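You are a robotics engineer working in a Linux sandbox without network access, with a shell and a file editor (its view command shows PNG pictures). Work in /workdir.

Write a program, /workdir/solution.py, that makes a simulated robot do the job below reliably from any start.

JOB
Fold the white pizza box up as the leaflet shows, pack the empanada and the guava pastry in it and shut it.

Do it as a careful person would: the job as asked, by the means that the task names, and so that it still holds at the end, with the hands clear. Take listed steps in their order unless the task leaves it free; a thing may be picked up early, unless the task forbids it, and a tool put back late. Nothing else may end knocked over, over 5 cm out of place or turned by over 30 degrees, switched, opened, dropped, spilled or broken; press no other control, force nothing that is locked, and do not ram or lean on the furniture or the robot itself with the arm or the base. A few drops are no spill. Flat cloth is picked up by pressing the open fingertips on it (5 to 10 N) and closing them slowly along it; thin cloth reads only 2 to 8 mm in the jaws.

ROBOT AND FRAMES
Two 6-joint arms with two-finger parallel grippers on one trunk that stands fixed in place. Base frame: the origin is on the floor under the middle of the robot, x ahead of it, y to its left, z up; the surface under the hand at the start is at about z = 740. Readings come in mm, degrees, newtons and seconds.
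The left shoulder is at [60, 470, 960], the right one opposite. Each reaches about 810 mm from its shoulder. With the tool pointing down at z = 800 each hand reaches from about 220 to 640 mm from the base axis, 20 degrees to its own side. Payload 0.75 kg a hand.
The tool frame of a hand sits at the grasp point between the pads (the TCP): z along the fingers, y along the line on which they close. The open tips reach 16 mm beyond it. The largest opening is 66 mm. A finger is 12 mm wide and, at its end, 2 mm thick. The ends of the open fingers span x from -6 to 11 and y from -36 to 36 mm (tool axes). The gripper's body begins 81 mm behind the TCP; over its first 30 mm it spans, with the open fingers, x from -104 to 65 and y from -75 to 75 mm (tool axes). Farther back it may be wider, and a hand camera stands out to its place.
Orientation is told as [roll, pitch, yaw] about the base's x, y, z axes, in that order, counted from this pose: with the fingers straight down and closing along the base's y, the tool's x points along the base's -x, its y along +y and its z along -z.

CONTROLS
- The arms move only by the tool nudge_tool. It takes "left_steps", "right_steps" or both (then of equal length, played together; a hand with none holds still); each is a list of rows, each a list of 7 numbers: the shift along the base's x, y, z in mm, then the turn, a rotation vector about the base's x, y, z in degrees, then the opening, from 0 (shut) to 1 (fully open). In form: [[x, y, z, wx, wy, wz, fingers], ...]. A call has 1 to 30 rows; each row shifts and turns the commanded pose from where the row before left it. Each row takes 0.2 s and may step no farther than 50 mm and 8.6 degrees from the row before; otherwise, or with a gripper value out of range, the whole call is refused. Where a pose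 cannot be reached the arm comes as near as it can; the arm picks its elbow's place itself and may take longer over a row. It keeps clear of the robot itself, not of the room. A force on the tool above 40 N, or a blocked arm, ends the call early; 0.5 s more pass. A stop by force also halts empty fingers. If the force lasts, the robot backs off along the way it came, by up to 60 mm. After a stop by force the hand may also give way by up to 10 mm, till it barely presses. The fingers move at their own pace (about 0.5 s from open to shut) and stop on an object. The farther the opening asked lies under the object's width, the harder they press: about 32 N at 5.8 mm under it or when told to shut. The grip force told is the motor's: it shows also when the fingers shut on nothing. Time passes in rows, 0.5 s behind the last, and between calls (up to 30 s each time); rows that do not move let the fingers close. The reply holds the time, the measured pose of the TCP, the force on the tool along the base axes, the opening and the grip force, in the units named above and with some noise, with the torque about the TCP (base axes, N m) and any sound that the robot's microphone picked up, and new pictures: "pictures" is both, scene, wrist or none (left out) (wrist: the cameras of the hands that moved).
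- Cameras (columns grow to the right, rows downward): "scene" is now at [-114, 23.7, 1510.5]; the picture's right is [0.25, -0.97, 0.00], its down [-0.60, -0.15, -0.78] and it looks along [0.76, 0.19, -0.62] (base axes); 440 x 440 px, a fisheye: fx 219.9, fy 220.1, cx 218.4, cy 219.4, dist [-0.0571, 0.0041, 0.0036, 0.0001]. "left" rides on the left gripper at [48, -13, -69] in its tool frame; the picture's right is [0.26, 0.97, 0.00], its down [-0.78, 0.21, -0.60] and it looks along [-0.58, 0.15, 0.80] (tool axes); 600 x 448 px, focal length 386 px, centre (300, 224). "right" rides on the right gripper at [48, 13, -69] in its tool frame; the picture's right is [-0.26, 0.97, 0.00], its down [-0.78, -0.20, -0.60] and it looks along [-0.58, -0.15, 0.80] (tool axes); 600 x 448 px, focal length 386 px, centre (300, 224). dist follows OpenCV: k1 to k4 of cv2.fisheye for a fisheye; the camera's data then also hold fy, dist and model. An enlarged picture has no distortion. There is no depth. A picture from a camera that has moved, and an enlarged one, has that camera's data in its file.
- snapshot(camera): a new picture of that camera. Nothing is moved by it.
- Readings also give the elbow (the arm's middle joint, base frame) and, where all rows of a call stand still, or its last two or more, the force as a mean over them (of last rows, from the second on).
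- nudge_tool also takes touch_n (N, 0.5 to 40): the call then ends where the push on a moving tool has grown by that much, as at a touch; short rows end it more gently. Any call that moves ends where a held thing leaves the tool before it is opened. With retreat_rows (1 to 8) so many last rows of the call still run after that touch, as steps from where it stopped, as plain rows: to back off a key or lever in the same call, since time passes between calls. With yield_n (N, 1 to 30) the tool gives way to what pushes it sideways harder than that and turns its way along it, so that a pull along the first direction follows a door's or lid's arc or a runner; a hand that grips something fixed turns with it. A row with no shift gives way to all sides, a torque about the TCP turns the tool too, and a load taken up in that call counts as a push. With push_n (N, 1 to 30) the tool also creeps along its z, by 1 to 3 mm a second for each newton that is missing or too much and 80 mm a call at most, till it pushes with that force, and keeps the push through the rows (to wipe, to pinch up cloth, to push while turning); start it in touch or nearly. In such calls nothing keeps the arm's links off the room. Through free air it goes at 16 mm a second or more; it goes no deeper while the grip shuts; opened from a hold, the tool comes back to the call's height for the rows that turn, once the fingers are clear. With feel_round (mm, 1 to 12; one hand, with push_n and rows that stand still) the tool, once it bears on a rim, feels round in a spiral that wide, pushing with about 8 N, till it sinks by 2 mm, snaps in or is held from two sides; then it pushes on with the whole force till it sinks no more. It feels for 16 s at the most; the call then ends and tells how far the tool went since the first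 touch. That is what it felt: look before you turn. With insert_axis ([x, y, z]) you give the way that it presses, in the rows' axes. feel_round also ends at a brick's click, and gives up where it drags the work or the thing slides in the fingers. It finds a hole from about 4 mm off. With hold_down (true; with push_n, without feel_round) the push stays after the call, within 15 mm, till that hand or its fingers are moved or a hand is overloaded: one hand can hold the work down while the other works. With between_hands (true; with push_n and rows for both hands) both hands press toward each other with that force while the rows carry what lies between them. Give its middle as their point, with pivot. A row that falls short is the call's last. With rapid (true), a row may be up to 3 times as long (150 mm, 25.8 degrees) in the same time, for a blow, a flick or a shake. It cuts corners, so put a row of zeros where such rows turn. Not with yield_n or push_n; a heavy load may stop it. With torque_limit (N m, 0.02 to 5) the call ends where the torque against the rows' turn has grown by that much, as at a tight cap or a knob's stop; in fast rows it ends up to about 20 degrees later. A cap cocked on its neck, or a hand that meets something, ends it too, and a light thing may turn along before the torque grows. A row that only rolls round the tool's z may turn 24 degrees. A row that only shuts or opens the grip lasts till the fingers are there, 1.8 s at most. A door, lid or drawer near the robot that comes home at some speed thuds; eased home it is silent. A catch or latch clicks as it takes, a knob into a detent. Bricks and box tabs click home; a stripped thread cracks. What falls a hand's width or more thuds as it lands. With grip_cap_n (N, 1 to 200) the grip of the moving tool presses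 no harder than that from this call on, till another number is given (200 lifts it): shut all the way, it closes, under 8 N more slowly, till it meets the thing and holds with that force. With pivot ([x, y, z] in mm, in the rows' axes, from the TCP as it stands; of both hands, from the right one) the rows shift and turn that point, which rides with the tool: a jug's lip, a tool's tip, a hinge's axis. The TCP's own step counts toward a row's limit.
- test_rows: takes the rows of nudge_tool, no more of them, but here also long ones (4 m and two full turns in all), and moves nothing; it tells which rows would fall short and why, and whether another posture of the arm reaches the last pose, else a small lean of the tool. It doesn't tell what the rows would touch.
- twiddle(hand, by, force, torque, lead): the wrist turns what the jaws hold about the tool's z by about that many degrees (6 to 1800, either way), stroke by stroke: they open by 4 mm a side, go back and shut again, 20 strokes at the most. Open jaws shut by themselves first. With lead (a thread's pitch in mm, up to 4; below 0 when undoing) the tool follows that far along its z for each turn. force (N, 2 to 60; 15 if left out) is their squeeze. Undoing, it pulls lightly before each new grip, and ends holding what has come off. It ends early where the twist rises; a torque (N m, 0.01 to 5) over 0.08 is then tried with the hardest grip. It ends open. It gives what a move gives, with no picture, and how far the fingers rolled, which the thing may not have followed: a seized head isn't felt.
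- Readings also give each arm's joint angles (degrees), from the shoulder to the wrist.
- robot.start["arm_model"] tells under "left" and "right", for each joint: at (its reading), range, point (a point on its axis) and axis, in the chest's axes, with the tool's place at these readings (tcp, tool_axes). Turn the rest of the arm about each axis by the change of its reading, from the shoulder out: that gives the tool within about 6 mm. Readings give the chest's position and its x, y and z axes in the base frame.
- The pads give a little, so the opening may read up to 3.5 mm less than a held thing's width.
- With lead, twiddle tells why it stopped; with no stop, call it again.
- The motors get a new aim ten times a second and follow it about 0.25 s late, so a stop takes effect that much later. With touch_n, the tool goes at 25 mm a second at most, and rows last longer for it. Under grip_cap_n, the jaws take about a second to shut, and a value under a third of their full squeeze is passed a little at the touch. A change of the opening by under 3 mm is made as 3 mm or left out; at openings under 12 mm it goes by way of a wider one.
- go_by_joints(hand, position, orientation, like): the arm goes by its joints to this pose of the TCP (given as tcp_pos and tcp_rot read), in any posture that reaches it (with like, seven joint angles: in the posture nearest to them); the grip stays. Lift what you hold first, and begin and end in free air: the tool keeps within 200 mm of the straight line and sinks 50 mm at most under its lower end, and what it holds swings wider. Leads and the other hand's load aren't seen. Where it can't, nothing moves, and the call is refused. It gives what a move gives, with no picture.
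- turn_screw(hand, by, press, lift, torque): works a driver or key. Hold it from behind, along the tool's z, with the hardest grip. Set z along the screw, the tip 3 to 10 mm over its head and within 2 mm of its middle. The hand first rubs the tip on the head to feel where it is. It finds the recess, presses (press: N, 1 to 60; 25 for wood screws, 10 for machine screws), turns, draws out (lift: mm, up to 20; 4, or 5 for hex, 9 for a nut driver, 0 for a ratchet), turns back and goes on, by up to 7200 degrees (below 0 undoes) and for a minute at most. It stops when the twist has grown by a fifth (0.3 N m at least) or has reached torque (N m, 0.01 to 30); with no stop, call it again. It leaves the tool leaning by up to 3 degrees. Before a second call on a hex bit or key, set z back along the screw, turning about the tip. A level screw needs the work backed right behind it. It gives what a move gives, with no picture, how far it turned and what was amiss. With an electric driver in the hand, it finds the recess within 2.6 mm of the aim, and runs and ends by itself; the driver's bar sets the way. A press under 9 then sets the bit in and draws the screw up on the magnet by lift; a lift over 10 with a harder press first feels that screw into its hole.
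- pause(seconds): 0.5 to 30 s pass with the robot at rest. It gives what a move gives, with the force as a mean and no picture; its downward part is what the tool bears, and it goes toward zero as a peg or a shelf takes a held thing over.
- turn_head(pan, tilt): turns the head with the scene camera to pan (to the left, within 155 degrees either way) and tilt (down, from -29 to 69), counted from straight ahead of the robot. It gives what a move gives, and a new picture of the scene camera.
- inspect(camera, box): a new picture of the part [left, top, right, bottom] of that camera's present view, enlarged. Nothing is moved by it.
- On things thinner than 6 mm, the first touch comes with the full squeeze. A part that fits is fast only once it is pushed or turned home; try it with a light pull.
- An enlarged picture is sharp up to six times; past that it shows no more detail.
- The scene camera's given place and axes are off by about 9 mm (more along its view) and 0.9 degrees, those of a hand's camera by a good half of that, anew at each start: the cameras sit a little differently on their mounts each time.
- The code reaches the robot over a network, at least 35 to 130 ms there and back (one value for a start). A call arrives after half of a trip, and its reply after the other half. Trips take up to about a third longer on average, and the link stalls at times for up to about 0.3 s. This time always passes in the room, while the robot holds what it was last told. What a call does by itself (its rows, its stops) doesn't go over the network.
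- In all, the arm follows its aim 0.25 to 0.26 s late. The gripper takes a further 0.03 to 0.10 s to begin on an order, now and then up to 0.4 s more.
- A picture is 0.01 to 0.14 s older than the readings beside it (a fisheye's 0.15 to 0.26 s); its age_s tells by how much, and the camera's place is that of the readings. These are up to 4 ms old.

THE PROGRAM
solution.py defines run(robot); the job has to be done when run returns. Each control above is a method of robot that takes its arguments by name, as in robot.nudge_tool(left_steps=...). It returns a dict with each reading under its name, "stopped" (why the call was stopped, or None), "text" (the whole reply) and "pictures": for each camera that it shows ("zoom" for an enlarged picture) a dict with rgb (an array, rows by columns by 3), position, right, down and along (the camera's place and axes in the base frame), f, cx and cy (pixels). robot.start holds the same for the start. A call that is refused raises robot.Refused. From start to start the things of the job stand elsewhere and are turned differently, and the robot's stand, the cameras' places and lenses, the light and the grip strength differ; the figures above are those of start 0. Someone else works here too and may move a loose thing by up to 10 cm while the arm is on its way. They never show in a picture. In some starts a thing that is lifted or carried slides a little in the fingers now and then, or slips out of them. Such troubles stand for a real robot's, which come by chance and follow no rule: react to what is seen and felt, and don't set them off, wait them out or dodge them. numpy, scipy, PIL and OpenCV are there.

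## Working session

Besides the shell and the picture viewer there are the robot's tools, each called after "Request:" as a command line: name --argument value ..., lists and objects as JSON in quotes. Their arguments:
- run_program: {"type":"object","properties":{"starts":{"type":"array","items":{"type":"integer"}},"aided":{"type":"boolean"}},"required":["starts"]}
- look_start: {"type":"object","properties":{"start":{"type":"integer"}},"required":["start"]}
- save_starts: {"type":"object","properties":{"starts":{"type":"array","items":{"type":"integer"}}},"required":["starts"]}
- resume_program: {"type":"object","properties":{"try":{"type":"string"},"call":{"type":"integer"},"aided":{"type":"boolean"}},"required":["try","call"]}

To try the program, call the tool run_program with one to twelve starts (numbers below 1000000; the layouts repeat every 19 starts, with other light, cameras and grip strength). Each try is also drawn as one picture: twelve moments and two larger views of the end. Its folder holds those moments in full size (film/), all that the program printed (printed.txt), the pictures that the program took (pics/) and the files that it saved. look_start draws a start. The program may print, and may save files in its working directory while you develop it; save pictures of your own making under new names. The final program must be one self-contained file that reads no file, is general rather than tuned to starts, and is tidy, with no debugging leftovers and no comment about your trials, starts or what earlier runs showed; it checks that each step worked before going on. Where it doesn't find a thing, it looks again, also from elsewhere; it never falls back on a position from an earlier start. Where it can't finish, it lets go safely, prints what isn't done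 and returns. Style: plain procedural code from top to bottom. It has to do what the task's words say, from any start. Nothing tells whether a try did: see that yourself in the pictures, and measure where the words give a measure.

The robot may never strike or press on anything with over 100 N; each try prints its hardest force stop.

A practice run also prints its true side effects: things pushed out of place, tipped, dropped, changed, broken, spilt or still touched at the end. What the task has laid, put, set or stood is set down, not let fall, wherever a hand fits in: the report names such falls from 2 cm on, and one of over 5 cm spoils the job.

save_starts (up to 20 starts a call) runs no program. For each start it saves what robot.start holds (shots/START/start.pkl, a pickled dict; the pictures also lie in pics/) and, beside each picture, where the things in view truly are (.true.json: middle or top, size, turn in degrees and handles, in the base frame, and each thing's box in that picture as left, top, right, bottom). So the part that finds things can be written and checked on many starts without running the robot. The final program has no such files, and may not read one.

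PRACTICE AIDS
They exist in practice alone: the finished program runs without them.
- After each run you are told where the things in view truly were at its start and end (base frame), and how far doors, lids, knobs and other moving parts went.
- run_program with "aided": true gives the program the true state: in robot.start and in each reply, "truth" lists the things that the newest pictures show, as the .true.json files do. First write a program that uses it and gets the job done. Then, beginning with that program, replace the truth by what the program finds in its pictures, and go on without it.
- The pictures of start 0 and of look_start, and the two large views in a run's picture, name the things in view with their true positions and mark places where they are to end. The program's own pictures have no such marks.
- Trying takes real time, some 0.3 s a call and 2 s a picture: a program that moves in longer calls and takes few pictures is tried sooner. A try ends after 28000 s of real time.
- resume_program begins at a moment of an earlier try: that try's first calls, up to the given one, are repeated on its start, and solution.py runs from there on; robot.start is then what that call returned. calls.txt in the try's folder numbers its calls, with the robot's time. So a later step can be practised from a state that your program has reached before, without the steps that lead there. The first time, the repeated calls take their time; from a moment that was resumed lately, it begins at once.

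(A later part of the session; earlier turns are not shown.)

```bash
cd /workdir; ls; ls dev; wc -l dev/*.py; cat dev/mk.sh; cat dev/core.py
```

```text
__pycache__
dev
pics
runs
shots
solution.py
start0
tools_dump.py
a1.py
a10.py
a11.py
a12.py
a13.py
a2.py
a3.py
a4.py
a5.py
a6.py
a7.py
a8.py
a9.py
cal.py
core.py
dry.py
e1.py
e2.py
e3.py
e4.py
e5.py
e6.py
e7.py
e8.py
fit12.pkl
fold.py
kin.py
l.sh
lib0.py
lid.py
m.py
mk.sh
model.py
see.py
viz.py
   31 dev/a1.py
    7 dev/a10.py
   10 dev/a11.py
   23 dev/a12.py
   17 dev/a13.py
   26 dev/a2.py
   57 dev/a3.py
   32 dev/a4.py
   26 dev/a5.py
   45 dev/a6.py
   34 dev/a7.py
   21 dev/a8.py
   24 dev/a9.py
   25 dev/cal.py
  180 dev/core.py
   68 dev/dry.py
   22 dev/e1.py
   18 dev/e2.py
   29 dev/e3.py
   21 dev/e4.py
   16 dev/e5.py
   11 dev/e6.py
   21 dev/e7.py
    7 dev/e8.py
  102 dev/fold.py
   27 dev/kin.py
   77 dev/lib0.py
   57 dev/lid.py
   10 dev/m.py
   19 dev/model.py
  129 dev/see.py
   34 dev/viz.py
 1226 total
#!/bin/bash
cd /workdir/dev; cat "$@" > ../solution.py; python3 -m py_compile ../solution.py
import pickle
import numpy as np
import cv2
from scipy.ndimage import map_coordinates
from scipy.optimize import least_squares
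from scipy.spatial.transform import Rotation
np.set_printoptions(precision=1,suppress=True,linewidth=200)
def log(*a):
    with open('log.txt','a') as f: f.write(' '.join(map(str,a))+'\n')
SIDE={'left':-1.,'right':1.}
DOWN=np.diag([-1.,1,-1])
def rv(v): return Rotation.from_rotvec(np.asarray(v,float),degrees=True).as_matrix()
def to_rv(M): return Rotation.from_matrix(M).as_rotvec(degrees=True)
def rz(a):
    c,s=np.cos(np.radians(a)),np.sin(np.radians(a)); return np.array([[c,-s,0],[s,c,0],[0,0,1]])
def ry(a):
    c,s=np.cos(np.radians(a)),np.sin(np.radians(a)); return np.array([[c,0,s],[0,1,0],[-s,0,c]])
def rx(a):
    c,s=np.cos(np.radians(a)),np.sin(np.radians(a)); return np.array([[1,0,0],[0,c,-s],[0,s,c]])
def chain(h,q):
    s=SIDE[h]; p0=np.array([60,-470*s,960.])
    A=rz(s*q[0]); B=A@ry(q[1]); p1=p0+B@[60,0,300]
    C=B@ry(q[2]); p2=p1+300*C[:,2]
    D=C@rz(s*q[3]); R=D@ry(q[4])@rz(s*q[5])
    return [p0,p0,p1,p2,p2,p2],[s*A[:,2],A[:,1],A[:,1],s*C[:,2],D[:,1],s*R[:,2]],p2+200*R[:,2],R
def fk(h,q): return chain(h,q)[2:]
def jac(h,q):
    P,A,p,R=chain(h,q)
    return np.array([np.r_[np.cross(a,p-o),a] for o,a in zip(P,A)]).T
def reach(h,p,R): return np.linalg.norm(p-200*R[:,2]-[60,-470*SIDE[h],960])
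def ik(h,p,R):
    s=SIDE[h]; w=p-200*R[:,2]-[60,-470*s,960]
    r=np.hypot(w[0],w[1]); d=min(np.linalg.norm(w),605.9); L=np.hypot(60,300)
    q1=np.degrees(np.arctan2(w[1],w[0]))
    q2=np.degrees(np.arctan2(r,w[2])-np.arccos((L*L+d*d-9e4)/(2*L*d)))-11.3099
    q3=191.3099-np.degrees(np.arccos((L*L+9e4-d*d)/(600*L)))
    M=(rz(q1)@ry(q2+q3)).T@R
    return np.array([s*q1,q2,q3,*np.degrees([s*np.arctan2(M[1,2],M[0,2]),np.arccos(np.clip(M[2,2],-1,1)),s*np.arctan2(M[2,1],-M[2,0])])])
DRY=None
class S: pass
class Arm: pass
STIFF=np.array([170,210,450,75,190,17])*1e3
def lag(h,q,dirn):
    lever=jac(h,q)[2]
    return lever*[0,.00165,.0012,.002,.002,0]-[0,.5,0,0,0,0]+(abs(lever)*[0,.0011,0,0,0,0]+[.18,.63,.42,.25,.3,.22])*dirn
def read_pose(r,h): return np.array(r[h+'_tcp_pos'],float),Rotation.from_euler('xyz',r[h+'_tcp_rot'],degrees=True).as_matrix()@DOWN
def call(name,**kw):
    r=getattr(S.robot,name)(**kw); S.n+=1
    if 'left_tcp_pos' in r:
        S.r=r
        for h,a in S.arm.items(): a.q=ik(h,*read_pose(r,h))
    return r
def init(robot):
    S.robot=robot; S.r=robot.start; S.n=0; S.arm={h:Arm() for h in SIDE}
    for h,a in S.arm.items():
        a.q=ik(h,*read_pose(S.r,h)); a.off=np.zeros(6); a.trim=np.zeros(6); a.dirn=np.zeros(6); a.grip=1.; a.push=np.zeros(3)
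def save(name=None):
    pickle.dump({k:(v if k!='arm' else {h:vars(a) for h,a in v.items()}) for k,v in vars(S).items() if not k.startswith('_') and k not in('robot','r')},open(f'st_{S.n}.pkl','wb'))
def restore(robot,run,n=None):
    import glob
    S.robot=robot; S.r=robot.start
    path=run if n is None else glob.glob(f'/workdir/runs/{run}_*/st_{n}.pkl')[0]
    for k,v in pickle.load(open(path,'rb')).items():
        if k=='arm':
            S.arm={h:Arm() for h in v}
            for h in v: vars(S.arm[h]).update(v[h])
        else: setattr(S,k,v)
def pose(h): return fk(h,S.arm[h].q+S.arm[h].off)
def jump(h,p,R):
    a=S.arm[h]; a.cmd=fk(h,ik(h,np.array(p,float),R)-a.off); a.goal=(np.array(p,float),R); a.push=np.zeros(3)
    r=call('go_by_joints',hand=h,position=[float(x) for x in a.cmd[0]],orientation=[float(x) for x in Rotation.from_matrix(a.cmd[1]@DOWN).as_euler('xyz',degrees=True)],like=[float(x) for x in np.insert(ik(h,*a.cmd),2,0)])
    show('jump',[h])
def show(tag,hs):
    for h in hs:
        a=S.arm[h]; p,R=pose(h); t=p+R@a.tip if hasattr(a,'tip') else p; g=a.goal[0]+a.goal[1]@a.tip if hasattr(a,'tip') else a.goal[0]
        f=lambda x,k=1:','.join('%.*f'%(k,y) for y in x)
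        log(S.n,tag,h[0],'at',f(S.B.T@(t-S.c)),'err',f(S.B.T@(t-g)),'F',f(S.B.T@np.array(S.r[h+'_wrist_force']),0),'w%.0f/%.0f'%(S.r[h+'_grip_width'],S.r[h+'_finger_force']),'r%.0f'%reach(h,p,R),'STOP' if S.r['stopped'] else '')
def loaded(h,p,R,push):
    q=ik(h,p,R); return q+np.degrees(jac(h,q).T@np.r_[push,np.cross(R@S.arm[h].tip,push)]/STIFF)
def tip(h):
    p,R=pose(h); return S.B.T@(p+R@S.arm[h].tip-S.c)
def go(tag='',left=None,right=None,step=25,turn=6,n=1,**kw):
    """targets: (tcp position, axes, grip, push offset[, point in the tool that goes straight])"""
    T={h:(t if isinstance(t,list) else [t]) for h,t in(('left',left),('right',right)) if t is not None}
    way={h:[] for h in T}; last={h:(*S.arm[h].goal,S.arm[h].grip,S.arm[h].push) for h in T}
    for i in range(max(len(t) for t in T.values())):
        k=n; nxt={}
        for h,t in T.items():
            p,R,g,push,tp=nxt[h]=t[min(i,len(t)-1)]
            p0,R0=last[h][:2]; S.arm[h].tip=tp
            k=max(k,int(np.ceil(max(np.linalg.norm(p+R@tp-p0-R0@tp)/step,np.linalg.norm(to_rv(R@R0.T))/turn)-1e-6)))
        for h,(p,R,g,push,tp) in nxt.items():
            p0,R0,g0,push0=last[h]; w=to_rv(R@R0.T)
            for f in np.arange(1,k+1)/k:
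                Rf=rv(w*f)@R0
                way[h].append(((p0+R0@tp)*(1-f)+(p+R@tp)*f-Rf@tp,Rf,g,push0*(1-f)+push*f))
            last[h]=(p,R,g,push)
    if DRY: DRY(tag,way)
    rows={}; fast=3 if kw.get('rapid') else 1
    for h,w in way.items():
        a=S.arm[h]; rows[h]=[]; q0=a.q+a.off if not a.push.any() else ik(h,a.goal[0]+.2*a.push,a.goal[1])
        p0=a.goal[0]
        for p,R,g,push in w:
            q,ql=ik(h,p+.2*push,R),loaded(h,p,R,push)
            if push.any() and np.linalg.norm(p-p0)<.01: a.dirn=np.clip((ql-ik(h,p,R))/.3,-1,1)
            else: a.dirn=np.clip(a.dirn*(1 if push.any() else .6)+(q-q0)/.12,-1,1)
            p0,q0,qc=p,q,ql-a.off+lag(h,q,a.dirn)
            pc,Rc=fk(h,qc)
            d,t=pc-a.cmd[0],to_rv(Rc@a.cmd[1].T); f=1/max(1,np.linalg.norm(d)/49.5/fast,np.linalg.norm(t)/8.5/fast)
            rows[h].append([*map(float,d*f),*map(float,t*f),float(g)]); a.cmd=(a.cmd[0]+d*f,rv(t*f)@a.cmd[1])
        a.goal=(p,R); a.grip=g; a.push=push
    pics=kw.pop('pictures','none')
    for h in rows: rows[h]+=[[0,0,0,0,0,0,rows[h][-1][6]]]*kw.get('rest',0)
    kw.pop('rest',0); N=len(rows[h])
    for i in range(0,N,30):
        r=call('nudge_tool',**{h+'_steps':rows[h][i:i+30] for h in rows},pictures=pics if i+30>=N else 'none',**kw)
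        extra=[l for l in r['text'].split('\n') if not l.startswith(('stops so','left_','right_','t:','chest','head','left joints','right joints'))]
        if extra: log('   text:',extra)
        if r['stopped'] or 'now the measured' in r['text'] or 'out of reach' in r['text']:
            for h in rows:
                a=S.arm[h]; a.cmd=fk(h,a.q+lag(h,a.q,0)); a.goal=pose(h); a.push=np.zeros(3); a.lost=True
            break
    if tag: show(tag,T)
    if tag: angles(r)
    save()
    if 'out of reach' in r['text'] or r['stopped'] and not kw.get('touch_n'): raise Exception('stopped')
    return r
def project(c,P):
    d=np.asarray(P,float)-c['position']
    x,y,z=d@c['right'],d@c['down'],d@c['along']
    if c.get('model')=='fisheye':
        r=np.hypot(x,y)+1e-9; th=np.arctan2(r,z); k=c['dist']
        td=th*(1+k[0]*th**2+k[1]*th**4+k[2]*th**6+k[3]*th**8)
        return np.stack([c['cx']+c['f']*td*x/r,c['cy']+c['fy']*td*y/r],-1)
    z=np.maximum(z,1.)
    return np.stack([c['cx']+c['f']*x/z,c['cy']+c['f']*y/z],-1)
def head(pan,tilt): S.scene=dict(call('turn_head',pan=pan,tilt=tilt)['pictures']['scene'],rgb=None)
def zoom(P,half=36):
    u,v=project(S.scene,P)
    r=call('inspect',camera='scene',box=[int(u-half),int(v-half),int(u+half),int(v+half)])
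    angles(r)
    return r['pictures']['zoom']
def snap(h):
    r=call('snapshot',camera=h); angles(r); return r['pictures'][h]
SHORT={'left side':'LS','right side':'RS','left back ear':'LBE','right back ear':'RBE','left front ear':'LFE','right front ear':'RFE','back wall':'BW','front wall':'FW','wall top':'WT','inner wall':'IW','lid':'LID','lid flap':'FLAP','left lid wing':'LW','right lid wing':'RW'}
def things(r): return {x['name']:x for x in r.get('truth') or []}
def angles(r):
    T=things(r); b=T.get('white pizza box'); old=getattr(S,'ang',{}); new={k:T['white pizza box '+n]['now'] for n,k in SHORT.items() if 'white pizza box '+n in T}
    if b: new['box']=(*map(int,b['centre']),int(b['yaw']),b['tilt'])
    S.ang=dict(old,**new)
    out=[f"{k}={v}".replace(' ','') if k=='box' else f"{k}={v:.{int(abs(v)<10)}f}" for k,v in new.items() if (v!=old.get(k) if k=='box' else abs(v-old.get(k,0))>.6)]
    if out: log('     >',' '.join(out))
def W(u,v,z): return S.c+S.B@np.array([u,v,z],float)
def aim(lean,toward,roll):
    """the fingers lean by `lean` degrees toward the bearing `toward` in the box frame; roll is the hand's yaw before leaning"""
    return S.B@rv(rz(toward)@[0,-lean,0])@rz(roll)@DOWN
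def at(P,R,g=0,side=0,push=(0,0,0),depth=0):
    tp=np.array([3.4,side*33*g,16.-depth])
    return (W(*P)-R@tp,R,g,S.B@np.array(push,float),tp)
def truth_box(off=(-4.8,3.0,.4)):
    r=call('snapshot',camera='scene'); S.scene=dict(r['pictures']['scene'],rgb=None); T=things(r); P,Q=[[0,0]],[T['white pizza box']['centre'][:2]] if 'white pizza box' in T else None
    if Q is None: P,Q=[],[]
    for n,p in(('left side',(-81.5,0)),('right side',(81.5,0)),('front wall',(0,-86.3)),('back wall',(0,86.3))):
        if 'white pizza box '+n in T: P.append(p); Q.append(T['white pizza box '+n]['pivot'][:2])
    P,Q=np.array(P,float)@[1,1j],np.array(Q,float)@[1,1j]
    a=np.angle(((Q-Q.mean())*np.conj(P-P.mean())).sum()); c=Q.mean()-P.mean()*np.exp(1j*a)
    set_box(np.array([c.real,c.imag,np.degrees(a)])+off); log('TRUE',S.box,len(P)); save()
def shots(h='both'):
    zoom(W(0,40,30),50)
    for k in SIDE:
        if h in(k,'both'): snap(k)
    save()
def need(k,lo):
    if not DRY and S.ang.get(k,0)<lo: shots('')
    if not DRY and S.ang.get(k,0)<lo: raise Exception(k+' failed')
def run(robot):
    try: main(robot)
    except Exception as e:
        import traceback; log('CRASH',repr(e),[(f.name,f.lineno) for f in traceback.extract_tb(e.__traceback__)])
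        if DRY: raise
```

```bash
cd /workdir/dev; cat fold.py; cat lid.py; cat e6.py; cat model.py
```

```text
def wait(t): call('pause',seconds=t); save()
def tilted(u,v,roll=0): return aim(np.hypot(u,v),np.degrees(np.arctan2(v,u)),roll)
def stick(h): return tilted(10,25) if h=='right' else tilted(3,-16)
def raised(h,z):
    a=S.arm[h]; p,R=a.goal; low=min((p+R@[3.4,k*33*a.grip,16])[2] for k in(-1,1))
    return (p+[0,0,max(0,TABLE+z-low)],R,a.grip,np.zeros(3),a.tip)
def hold(h,u,v,force,over=70,R=None):
    R=stick(h) if R is None else R
    return [raised(h,over),at((u,v,over),R),at((u,v,22),R),at((u,v,7),R)]+[at((u,v,CARD),R,push=(0,0,-force))]*2
def blade(bearing,roll,along):
    d=rz(bearing)[:,0]
    def place(r,z,out=0,up=0,lean=12,g=1,side=1):
        R=aim(lean,bearing+180,roll)
        return at(rz(bearing)@[r,along,z],R,g,side*np.sign(R[:,1]@S.B@d),d*out+[0,0,up])
    return place,d
def braced(h,force):
    a=S.arm[h]; return (*a.goal,a.grip,a.push*[0,0,1]+S.B@force,a.tip)
def scoop(h,place,d,edge,length,f,lean,top=29,kink=0):
    o='left' if h=='right' else 'right'
    for attempt in range(3):
        go('land',step=10,**{h:[place(edge+9,4,lean=6),place(edge+9,.5,0,-3,lean=6)]})
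        go('push',n=3,**{h:place(edge,.5,-8,-2,lean=6),o:braced(o,d*.4*f)})
        edge=tip(h)@d; arc=curve(place,edge-length); give=.4*f
        go('lift',step=length/19,**{h:[arc(a,length-give*min(1,a/12)**.7-kink*(a/top)**2,f,lean=2) for a in np.array([.1,.28,.48,.76,1])*top]})
        ok=DRY or max(S.ang[k] for k in(('FW','WT') if kink else ('LS',) if d[0]<0 else ('RS',)))>10
        go('out',step=10,**{h:[place(edge+7,tip(h)[2]*.8,lean=6),place(edge+9,7,lean=lean if ok else 6)]})
        if ok: break
        f+=2
    go('down',step=10,**{h:place(edge+8,.5,0,-3,lean=lean)})
    go('push',n=3,**{h:place(edge-2,.5,-5,-2,lean=lean)})
    return curve(place,tip(h)@d-length+1)
def curve(place,hinge):
    def arc(a,r,f=0,n=0,**kw):
        t=np.radians(a); return place(hinge+r*np.cos(t),.5+r*np.sin(t),-f*np.cos(t)-n*np.sin(t),n*np.cos(t),**kw)
    return arc
def fold_side(s):
    place,d=blade(90-90*s,-90,8*s)
    go('pre',left=[raised('left',75),place(138,75,lean=6),place(138,20,lean=6)],right=at((5,-110,60),tilted(0,42)),step=35,turn=8)
    go('hold',right=hold('right',5,-48,22,30,tilted(0,42)),step=35)
    arc=scoop('left',place,d,129,47.5,14,20)
    go('lift',left=[arc(a,r,7,2,lean=20) for a,r in((10,46),(20,44.5),(32,43),(45,42))],step=4.5)
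    need('RS' if s>0 else 'LS',25)
    go('over',left=[arc(60,38,2,lean=20),arc(80,36,lean=20)]+flatten(arc),right=braced('right',d*0),step=9,rest=2); wait(8)
    return place,arc
def flatten(arc): return [arc(a,36,0,n,lean=20,g=.5) for a,n in((100,3),(120,4),(135,6),(145,7))]
def repress(s):
    place,d=blade(90-90*s,-90,8*s); arc=curve(place,81.5)
    go('pre',left=[raised('left',75),place(115,75,lean=20,g=.5),arc(50,40,lean=20,g=.5)],right=at((5,-110,60),tilted(0,42)),step=35,turn=8)
    go('hold',right=hold('right',5,-50,14,30,tilted(0,42)),step=35)
    go('over',left=[arc(80,36,lean=20,g=.5)]+flatten(arc),step=9,rest=2); wait(8)
    go('off',left=[arc(130,36,lean=20,g=.5),arc(100,38,lean=20,g=.5),arc(60,42,g=.5),place(112,70,g=.5)],right=[raised('right',20),at((5,-130,70),tilted(0,42))],step=25)
def carry(place,arc,target):
    go('off',left=[arc(110,38,lean=20,g=.5),arc(70,40,g=.5),arc(35,43,g=.8)],step=25)
    truth_box()
    def grip(z,g): return place(81.5+.05*z,z,lean=3,g=g,side=0)
    go('pinch',left=[grip(21,.8),grip(21,0)],right=[raised('right',20),at((5,-130,70),tilted(0,42))],rest=2)
    start=S.box.copy(); move=np.array(target)-start; way=[grip(22,0)]
    for f in np.linspace(0,1,2+int(abs(move[2])/12))[1:]:
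        set_box(start+f*move); way.append(grip(22,0))
    go('carry',left=way+[grip(21,0)],step=15,turn=4)
    go('let',left=[grip(21,.6)]*2+[grip(70,.6)])
def fold_ear(h,s):
    e=-SIDE[h]; o='left' if h=='right' else 'right'
    R=tilted(15 if s>0 else -5,22 if h=='right' else -20)
    def arc(a,z=45,r=35):
        t=np.radians(a); return at((s*(84-r*np.sin(t)),e*(83.5+r*np.cos(t)),z),R,depth=25)
    back=(56 if s>0 else -60)+(2.4 if o=='left' else 8)
    go('ear',step=35,turn=8,**{h:[raised(h,70),arc(-55,95,46),arc(-55,45,46)],o:hold(o,back,40 if o=='left' else -17,12 if o=='left' else 16)})
    go('ear',step=14,rest=4,**{h:[arc(a) for a in(-25,0,20,50,75)+((93,) if h=='right' else (95,112))]})
    go('off',step=25,**{h:[arc(65),arc(30),arc(25,95)]})
def ray(a): return np.array([-np.cos(np.radians(a)),np.sin(np.radians(a))])
def on_inner(wall,curl,along,out=1.5):
    a=wall+curl
    return [-86.3,1.45]+48.2*ray(wall)+6.5*ray(wall+curl/2)+along*ray(a)+out*ray(a-90)
def raise_front():
    place,d=blade(-90,0,0)
    go('pre',right=[raised('right',75),place(195,75,lean=6),place(195,20,lean=6)],left=hold('left',0,42,16,R=tilted(3,-22)),step=35,turn=8)
    scoop('right',place,d,186,99.7,12,30,34,5)
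    curl_front()
def on_front(wall,along,out=1.5): return [-86.3,1.45]+along*ray(wall)+out*ray(wall-90)
def prong(p,lean,push=(0,0),gap=66,side=-1): return at((0,*p),aim(lean,90,0),gap/66,side,(0,*push))
def curl_front():
    def behind(wall,curl): return prong(on_inner(wall,curl,45)-[0,14] if wall+curl<90 else on_inner(wall,curl,31),3,(5,-1))
    go('curl',right=[prong((-194,3),3),behind(2,20),behind(9,32),behind(13,48),behind(14,62),behind(14,78)],left=braced('left',np.zeros(3)),step=7)
    go('curl',right=[behind(13,100),behind(12,122)],step=7,rest=8)
    go('let',right=[behind(12,90),prong((-178,36),15),prong((-160,4),45),prong((-131,2),45,(3,0))],step=15,turn=8)
    go('up',right=[prong(on_front(w,43,2.5),45,-4*ray(w-90)) for w in(15,30,45,60,75,85)],step=10,rest=3)
def roll_front():
    def poke(wall,curl,force): return prong(on_inner(wall,curl,34,2),30,-force*ray(wall+curl-90),side=1)
    go('round',right=[prong(on_front(60,43),45),prong((-150,45),35),prong((-135,95),30,side=1),prong((-135,70),30,side=1)],step=20)
    go('roll',right=[poke(45,60,0),poke(58,75,2),poke(62,92,4)],step=8)
    go('roll',right=[poke(66,115,7)],step=6)
    def clasp(wall,curl,clear=0,push=(8,-7)):
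        p=on_inner(wall,curl,34); dv,dz=p-on_front(wall,18,1.5+clear)
        return prong(p,max(2,np.degrees(np.arctan2(dz,dv))),push,np.hypot(dv,dz),1)
    go('roll',right=[clasp(66+f*8,115+f*12,14*(1-f),(0,-7)) for f in np.linspace(.25,1,4)],pictures='wrist')
    go('roll',right=[clasp(74+f*9,127+f*20) for f in np.linspace(1/5,1,5)],pictures='wrist')
    go('roll',right=[clasp(83+f*6,147+f*20) for f in np.linspace(1/4,1,4)])
    R=aim(2,90,0)
    go('shut',right=at((0,-83,16),R,0,push=(0,6,-7)),n=2,rest=5,pictures='wrist')
    go('open',right=[at((0,-83,16),R,.5)]*3)
    go('open',right=at((0,-83,75),R,.5))
def lid_frame(wall,bend):
    """Origin (on the lid's hinge) and axes of the lid in the box frame."""
    return np.array([0,86.3,1.45])+rx(wall)@[0,47.7,0],rx(wall+bend)
def raise_lid():
    place,d=blade(90,0,0)
    go('pre',step=35,turn=8,left=[raised('left',70),place(343,70,lean=6),place(343,20,lean=6)],right=hold('right',0,-14,16,70,aim(24,90,-90)))
    go('land',step=10,left=[place(343,4,lean=6),place(343,.5,0,-1,lean=6)])
    S.arm['left'].dirn*=0
    go('push',n=3,left=place(332.5,tip('left')[2]+.2,-5,0,lean=6))
    arc=curve(place,tip('left')@d-200.5)
    def grip(wall,bend,g=0,back=0): return gripping(lid_frame(wall,bend),[0,162,0],[0,1,0],0,10,0,g,back)
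    go('lift',step=14,left=[arc(a,r,f,lean=l) for a,r,f,l in((1,200,5,6),(4,200,5,6),(10,199.5,5,8),(18,199,5,12),(27,197,4,17),(35,192,2,26))]+[grip(3,50,1,8),grip(3,50,1)])
    go('grip',left=[grip(3,50)]*3,grip_cap_n=200)
    need('LID',20)
    go('raise',turn=8,left=[grip(*x) for x in((0,62),(0,76),(15,69),(35,56),(55,43),(75,31),(90,23))])
    wait(5)
    go('back',left=[grip(72,26),grip(54,30)])
    go('open',left=[grip(54,30,1)]*3)
    go('out',left=grip(54,30,1,60))
def gripping(frame,hinge,out,angle,point,slant,g,back=0):
    """A grip on a panel that is folded by `angle` round a hinge of the lid; `out` points from the hinge to its edge when flat."""
    o,A=frame; out=np.array(out,float); line=np.cross(out,[0,0,1]); T=A@rv(line*angle)
    z=-(out*np.cos(np.radians(slant))+abs(line)*np.sin(np.radians(slant))); y=np.array([0,0,-1.])
    return at(o+A@hinge+T@(out*point-z*back),S.B@T@np.c_[np.cross(y,z),y,z],g)
def twist_wing(s,wall,bend):
    def grip(angle,g,back=0): return gripping(lid_frame(wall,bend),[77.5*s,119,0],[s,0,0],angle,16,70,g,back)
    go('pre',step=35,turn=8,left=[raised('left',265),grip(0,1,100)])
    go('in',left=grip(0,1))
    go('grip',left=[grip(0,0)]*3,grip_cap_n=200)
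    go('twist',turn=8,left=[grip(a,0) for a in(20,40,60,80,100)],rest=2)
    go('back',turn=8,left=[grip(a,0) for a in(80,55)])
    go('open',left=[grip(55,.25)]*2)
    go('out',left=grip(55,.25,100))
def twist_flap(wall,bend):
    def grip(k,angle,g,back=0): return gripping(lid_frame(wall*k,bend*k+6*(1-k)),[0,162,0],[0,1,0],angle,9,0,g,back)
    go('pre',step=35,turn=8,left=[raised('left',265),grip(1,0,1,60)])
    go('in',left=grip(1,0,1))
    go('grip',left=[grip(1,0,0)]*3)
    go('twist',turn=8,left=[grip(k,112*(1-k),0) for k in(.8,.6,.4,.2,0)],rest=2)
    go('back',turn=8,left=[grip(k,a,0) for k,a in((.15,85),(.3,62),(.42,56))])
    go('open',left=[grip(.42,56,.3)]*2)
    go('out',left=grip(.42,56,.3,70))
def press_flat(bearing,roll,along,hinge,tilt=0,back=35,press=6):
    d=rz(bearing)[:,0]
    def jaws(lean,gap,wall=0,over=0,push=press):
        R=aim(lean,bearing,roll); side=-np.sign(R[:,1]@S.B@d)
        R=S.B@rx(wall/2)@rv(d*tilt*np.clip(lean/25,0,1))@S.B.T@R
        p=[0,86.3,1.45]+rx(wall)@(rz(bearing)@[hinge-back,along,1.45]-[0,86.3,0])
        return at(p+[0,0,over],R,gap/66,side,(0,0,-push))
    go('pre',step=35,turn=8,left=[raised('left',200),jaws(7,66,42,50,0),jaws(7,66,42,0,0)])
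    go('down',step=18,left=[jaws(7,66,w,0,0) for w in(30,20,10,3)]+[jaws(7,66)]*2)
    S.arm['left'].dirn*=0
    go('fold',left=[jaws(*x) for x in((7,61),(8,56),(10,51),(14,47),(20,42),(26,37),(31,32))])
    go('flat',left=[jaws(35,g) for g in(27,22,17,12,7)],grip_cap_n=20,rest=2)
    wait(7)
    go('open',left=[jaws(*x) for x in((33,16),(28,26),(20,36),(10,46),(8,52))],grip_cap_n=200)
    go('off',step=20,left=[jaws(8,52,w,0,0) for w in(3,12,24,36)]+[jaws(8,52,36,70,0)])
def main(robot):
    restore(robot,'051',94)
    truth_box(); S.folds=dict(LS=90,RS=90,FW=90,WT=90,IW=90,LBE=72,RBE=72); S.watch=list(S.folds)
    raise_lid(); shots('')
    wall,bend=(54,26) if DRY else (S.ang['BW'],S.ang['LID'])
    twist_wing(1,wall,bend); twist_wing(-1,wall,bend); shots('')
    twist_flap(wall,bend); shots('')
    press_flat(90,0,0,296)
    press_flat(0,-90,215,77.5,15)
    press_flat(180,-90,-215,77.5)
    shots('')
def mirrored(half): return half+[(-u,v) for u,v in half[::-1]]
PANELS={'base':(None,None,None,mirrored([(81.5,86.3),(81.5,-86.3)])),
 'FW':('base',(0,-86.3),(0,-1),mirrored([(82,-86.3),(82,-134.5)])),
 'WT':('FW',(0,-134.5),(0,-1),mirrored([(78.5,-134.5),(78.5,-141)])),
 'IW':('WT',(0,-141),(0,-1),mirrored([(78.5,-141),(75.5,-186)])),
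 'BW':('base',(0,86.3),(0,1),mirrored([(81,86.3),(81,134)])),
 'LID':('BW',(0,134),(0,1),mirrored([(77.5,134),(77.5,296)])),
 'FLAP':('LID',(0,296),(0,1),mirrored([(72.5,296),(61,334.5)]))}
for k,s in(('L',-1),('R',1)):
    PANELS[k+'S']=('base',(81.5*s,0),(s,0),[(s*u,v) for u,v in((81.5,83.5),(129,83.5),(129,-83.5),(81.5,-83.5))])
    PANELS[k+'BE']=(k+'S',(0,83.5),(0,1),[(s*u,v) for u,v in((84.5,83.5),(84.5,138),(117,138),(127.3,118),(127.3,83.5))])
    PANELS[k+'FE']=(k+'S',(0,-83.5),(0,-1),[(s*u,v) for u,v in((84.5,-83.5),(84.5,-142),(116.5,-142),(127,-123),(127.3,-83.5))])
    PANELS[k+'W']=('LID',(77.5*s,0),(s,0),[(s*u,v) for u,v in((77.5,140),(85,141.5),(91,146),(101,156.5),(110,170),(116.5,183),(116.5,273),(77.5,288))])
def panel_pose(name,angles):
    """Turn and shift that take a panel from the flat blank to where the folds put it, in the box frame."""
    parent,hinge,out,_=PANELS[name]
    if parent is None: return np.eye(3),np.zeros(3)
    A,t=panel_pose(parent,angles); o=np.array([*hinge,CARD/2]); R=rv(np.cross([*out,0],[0,0,1])*angles.get(name,0))
    return A@R,A@(o-R@o)+t
```

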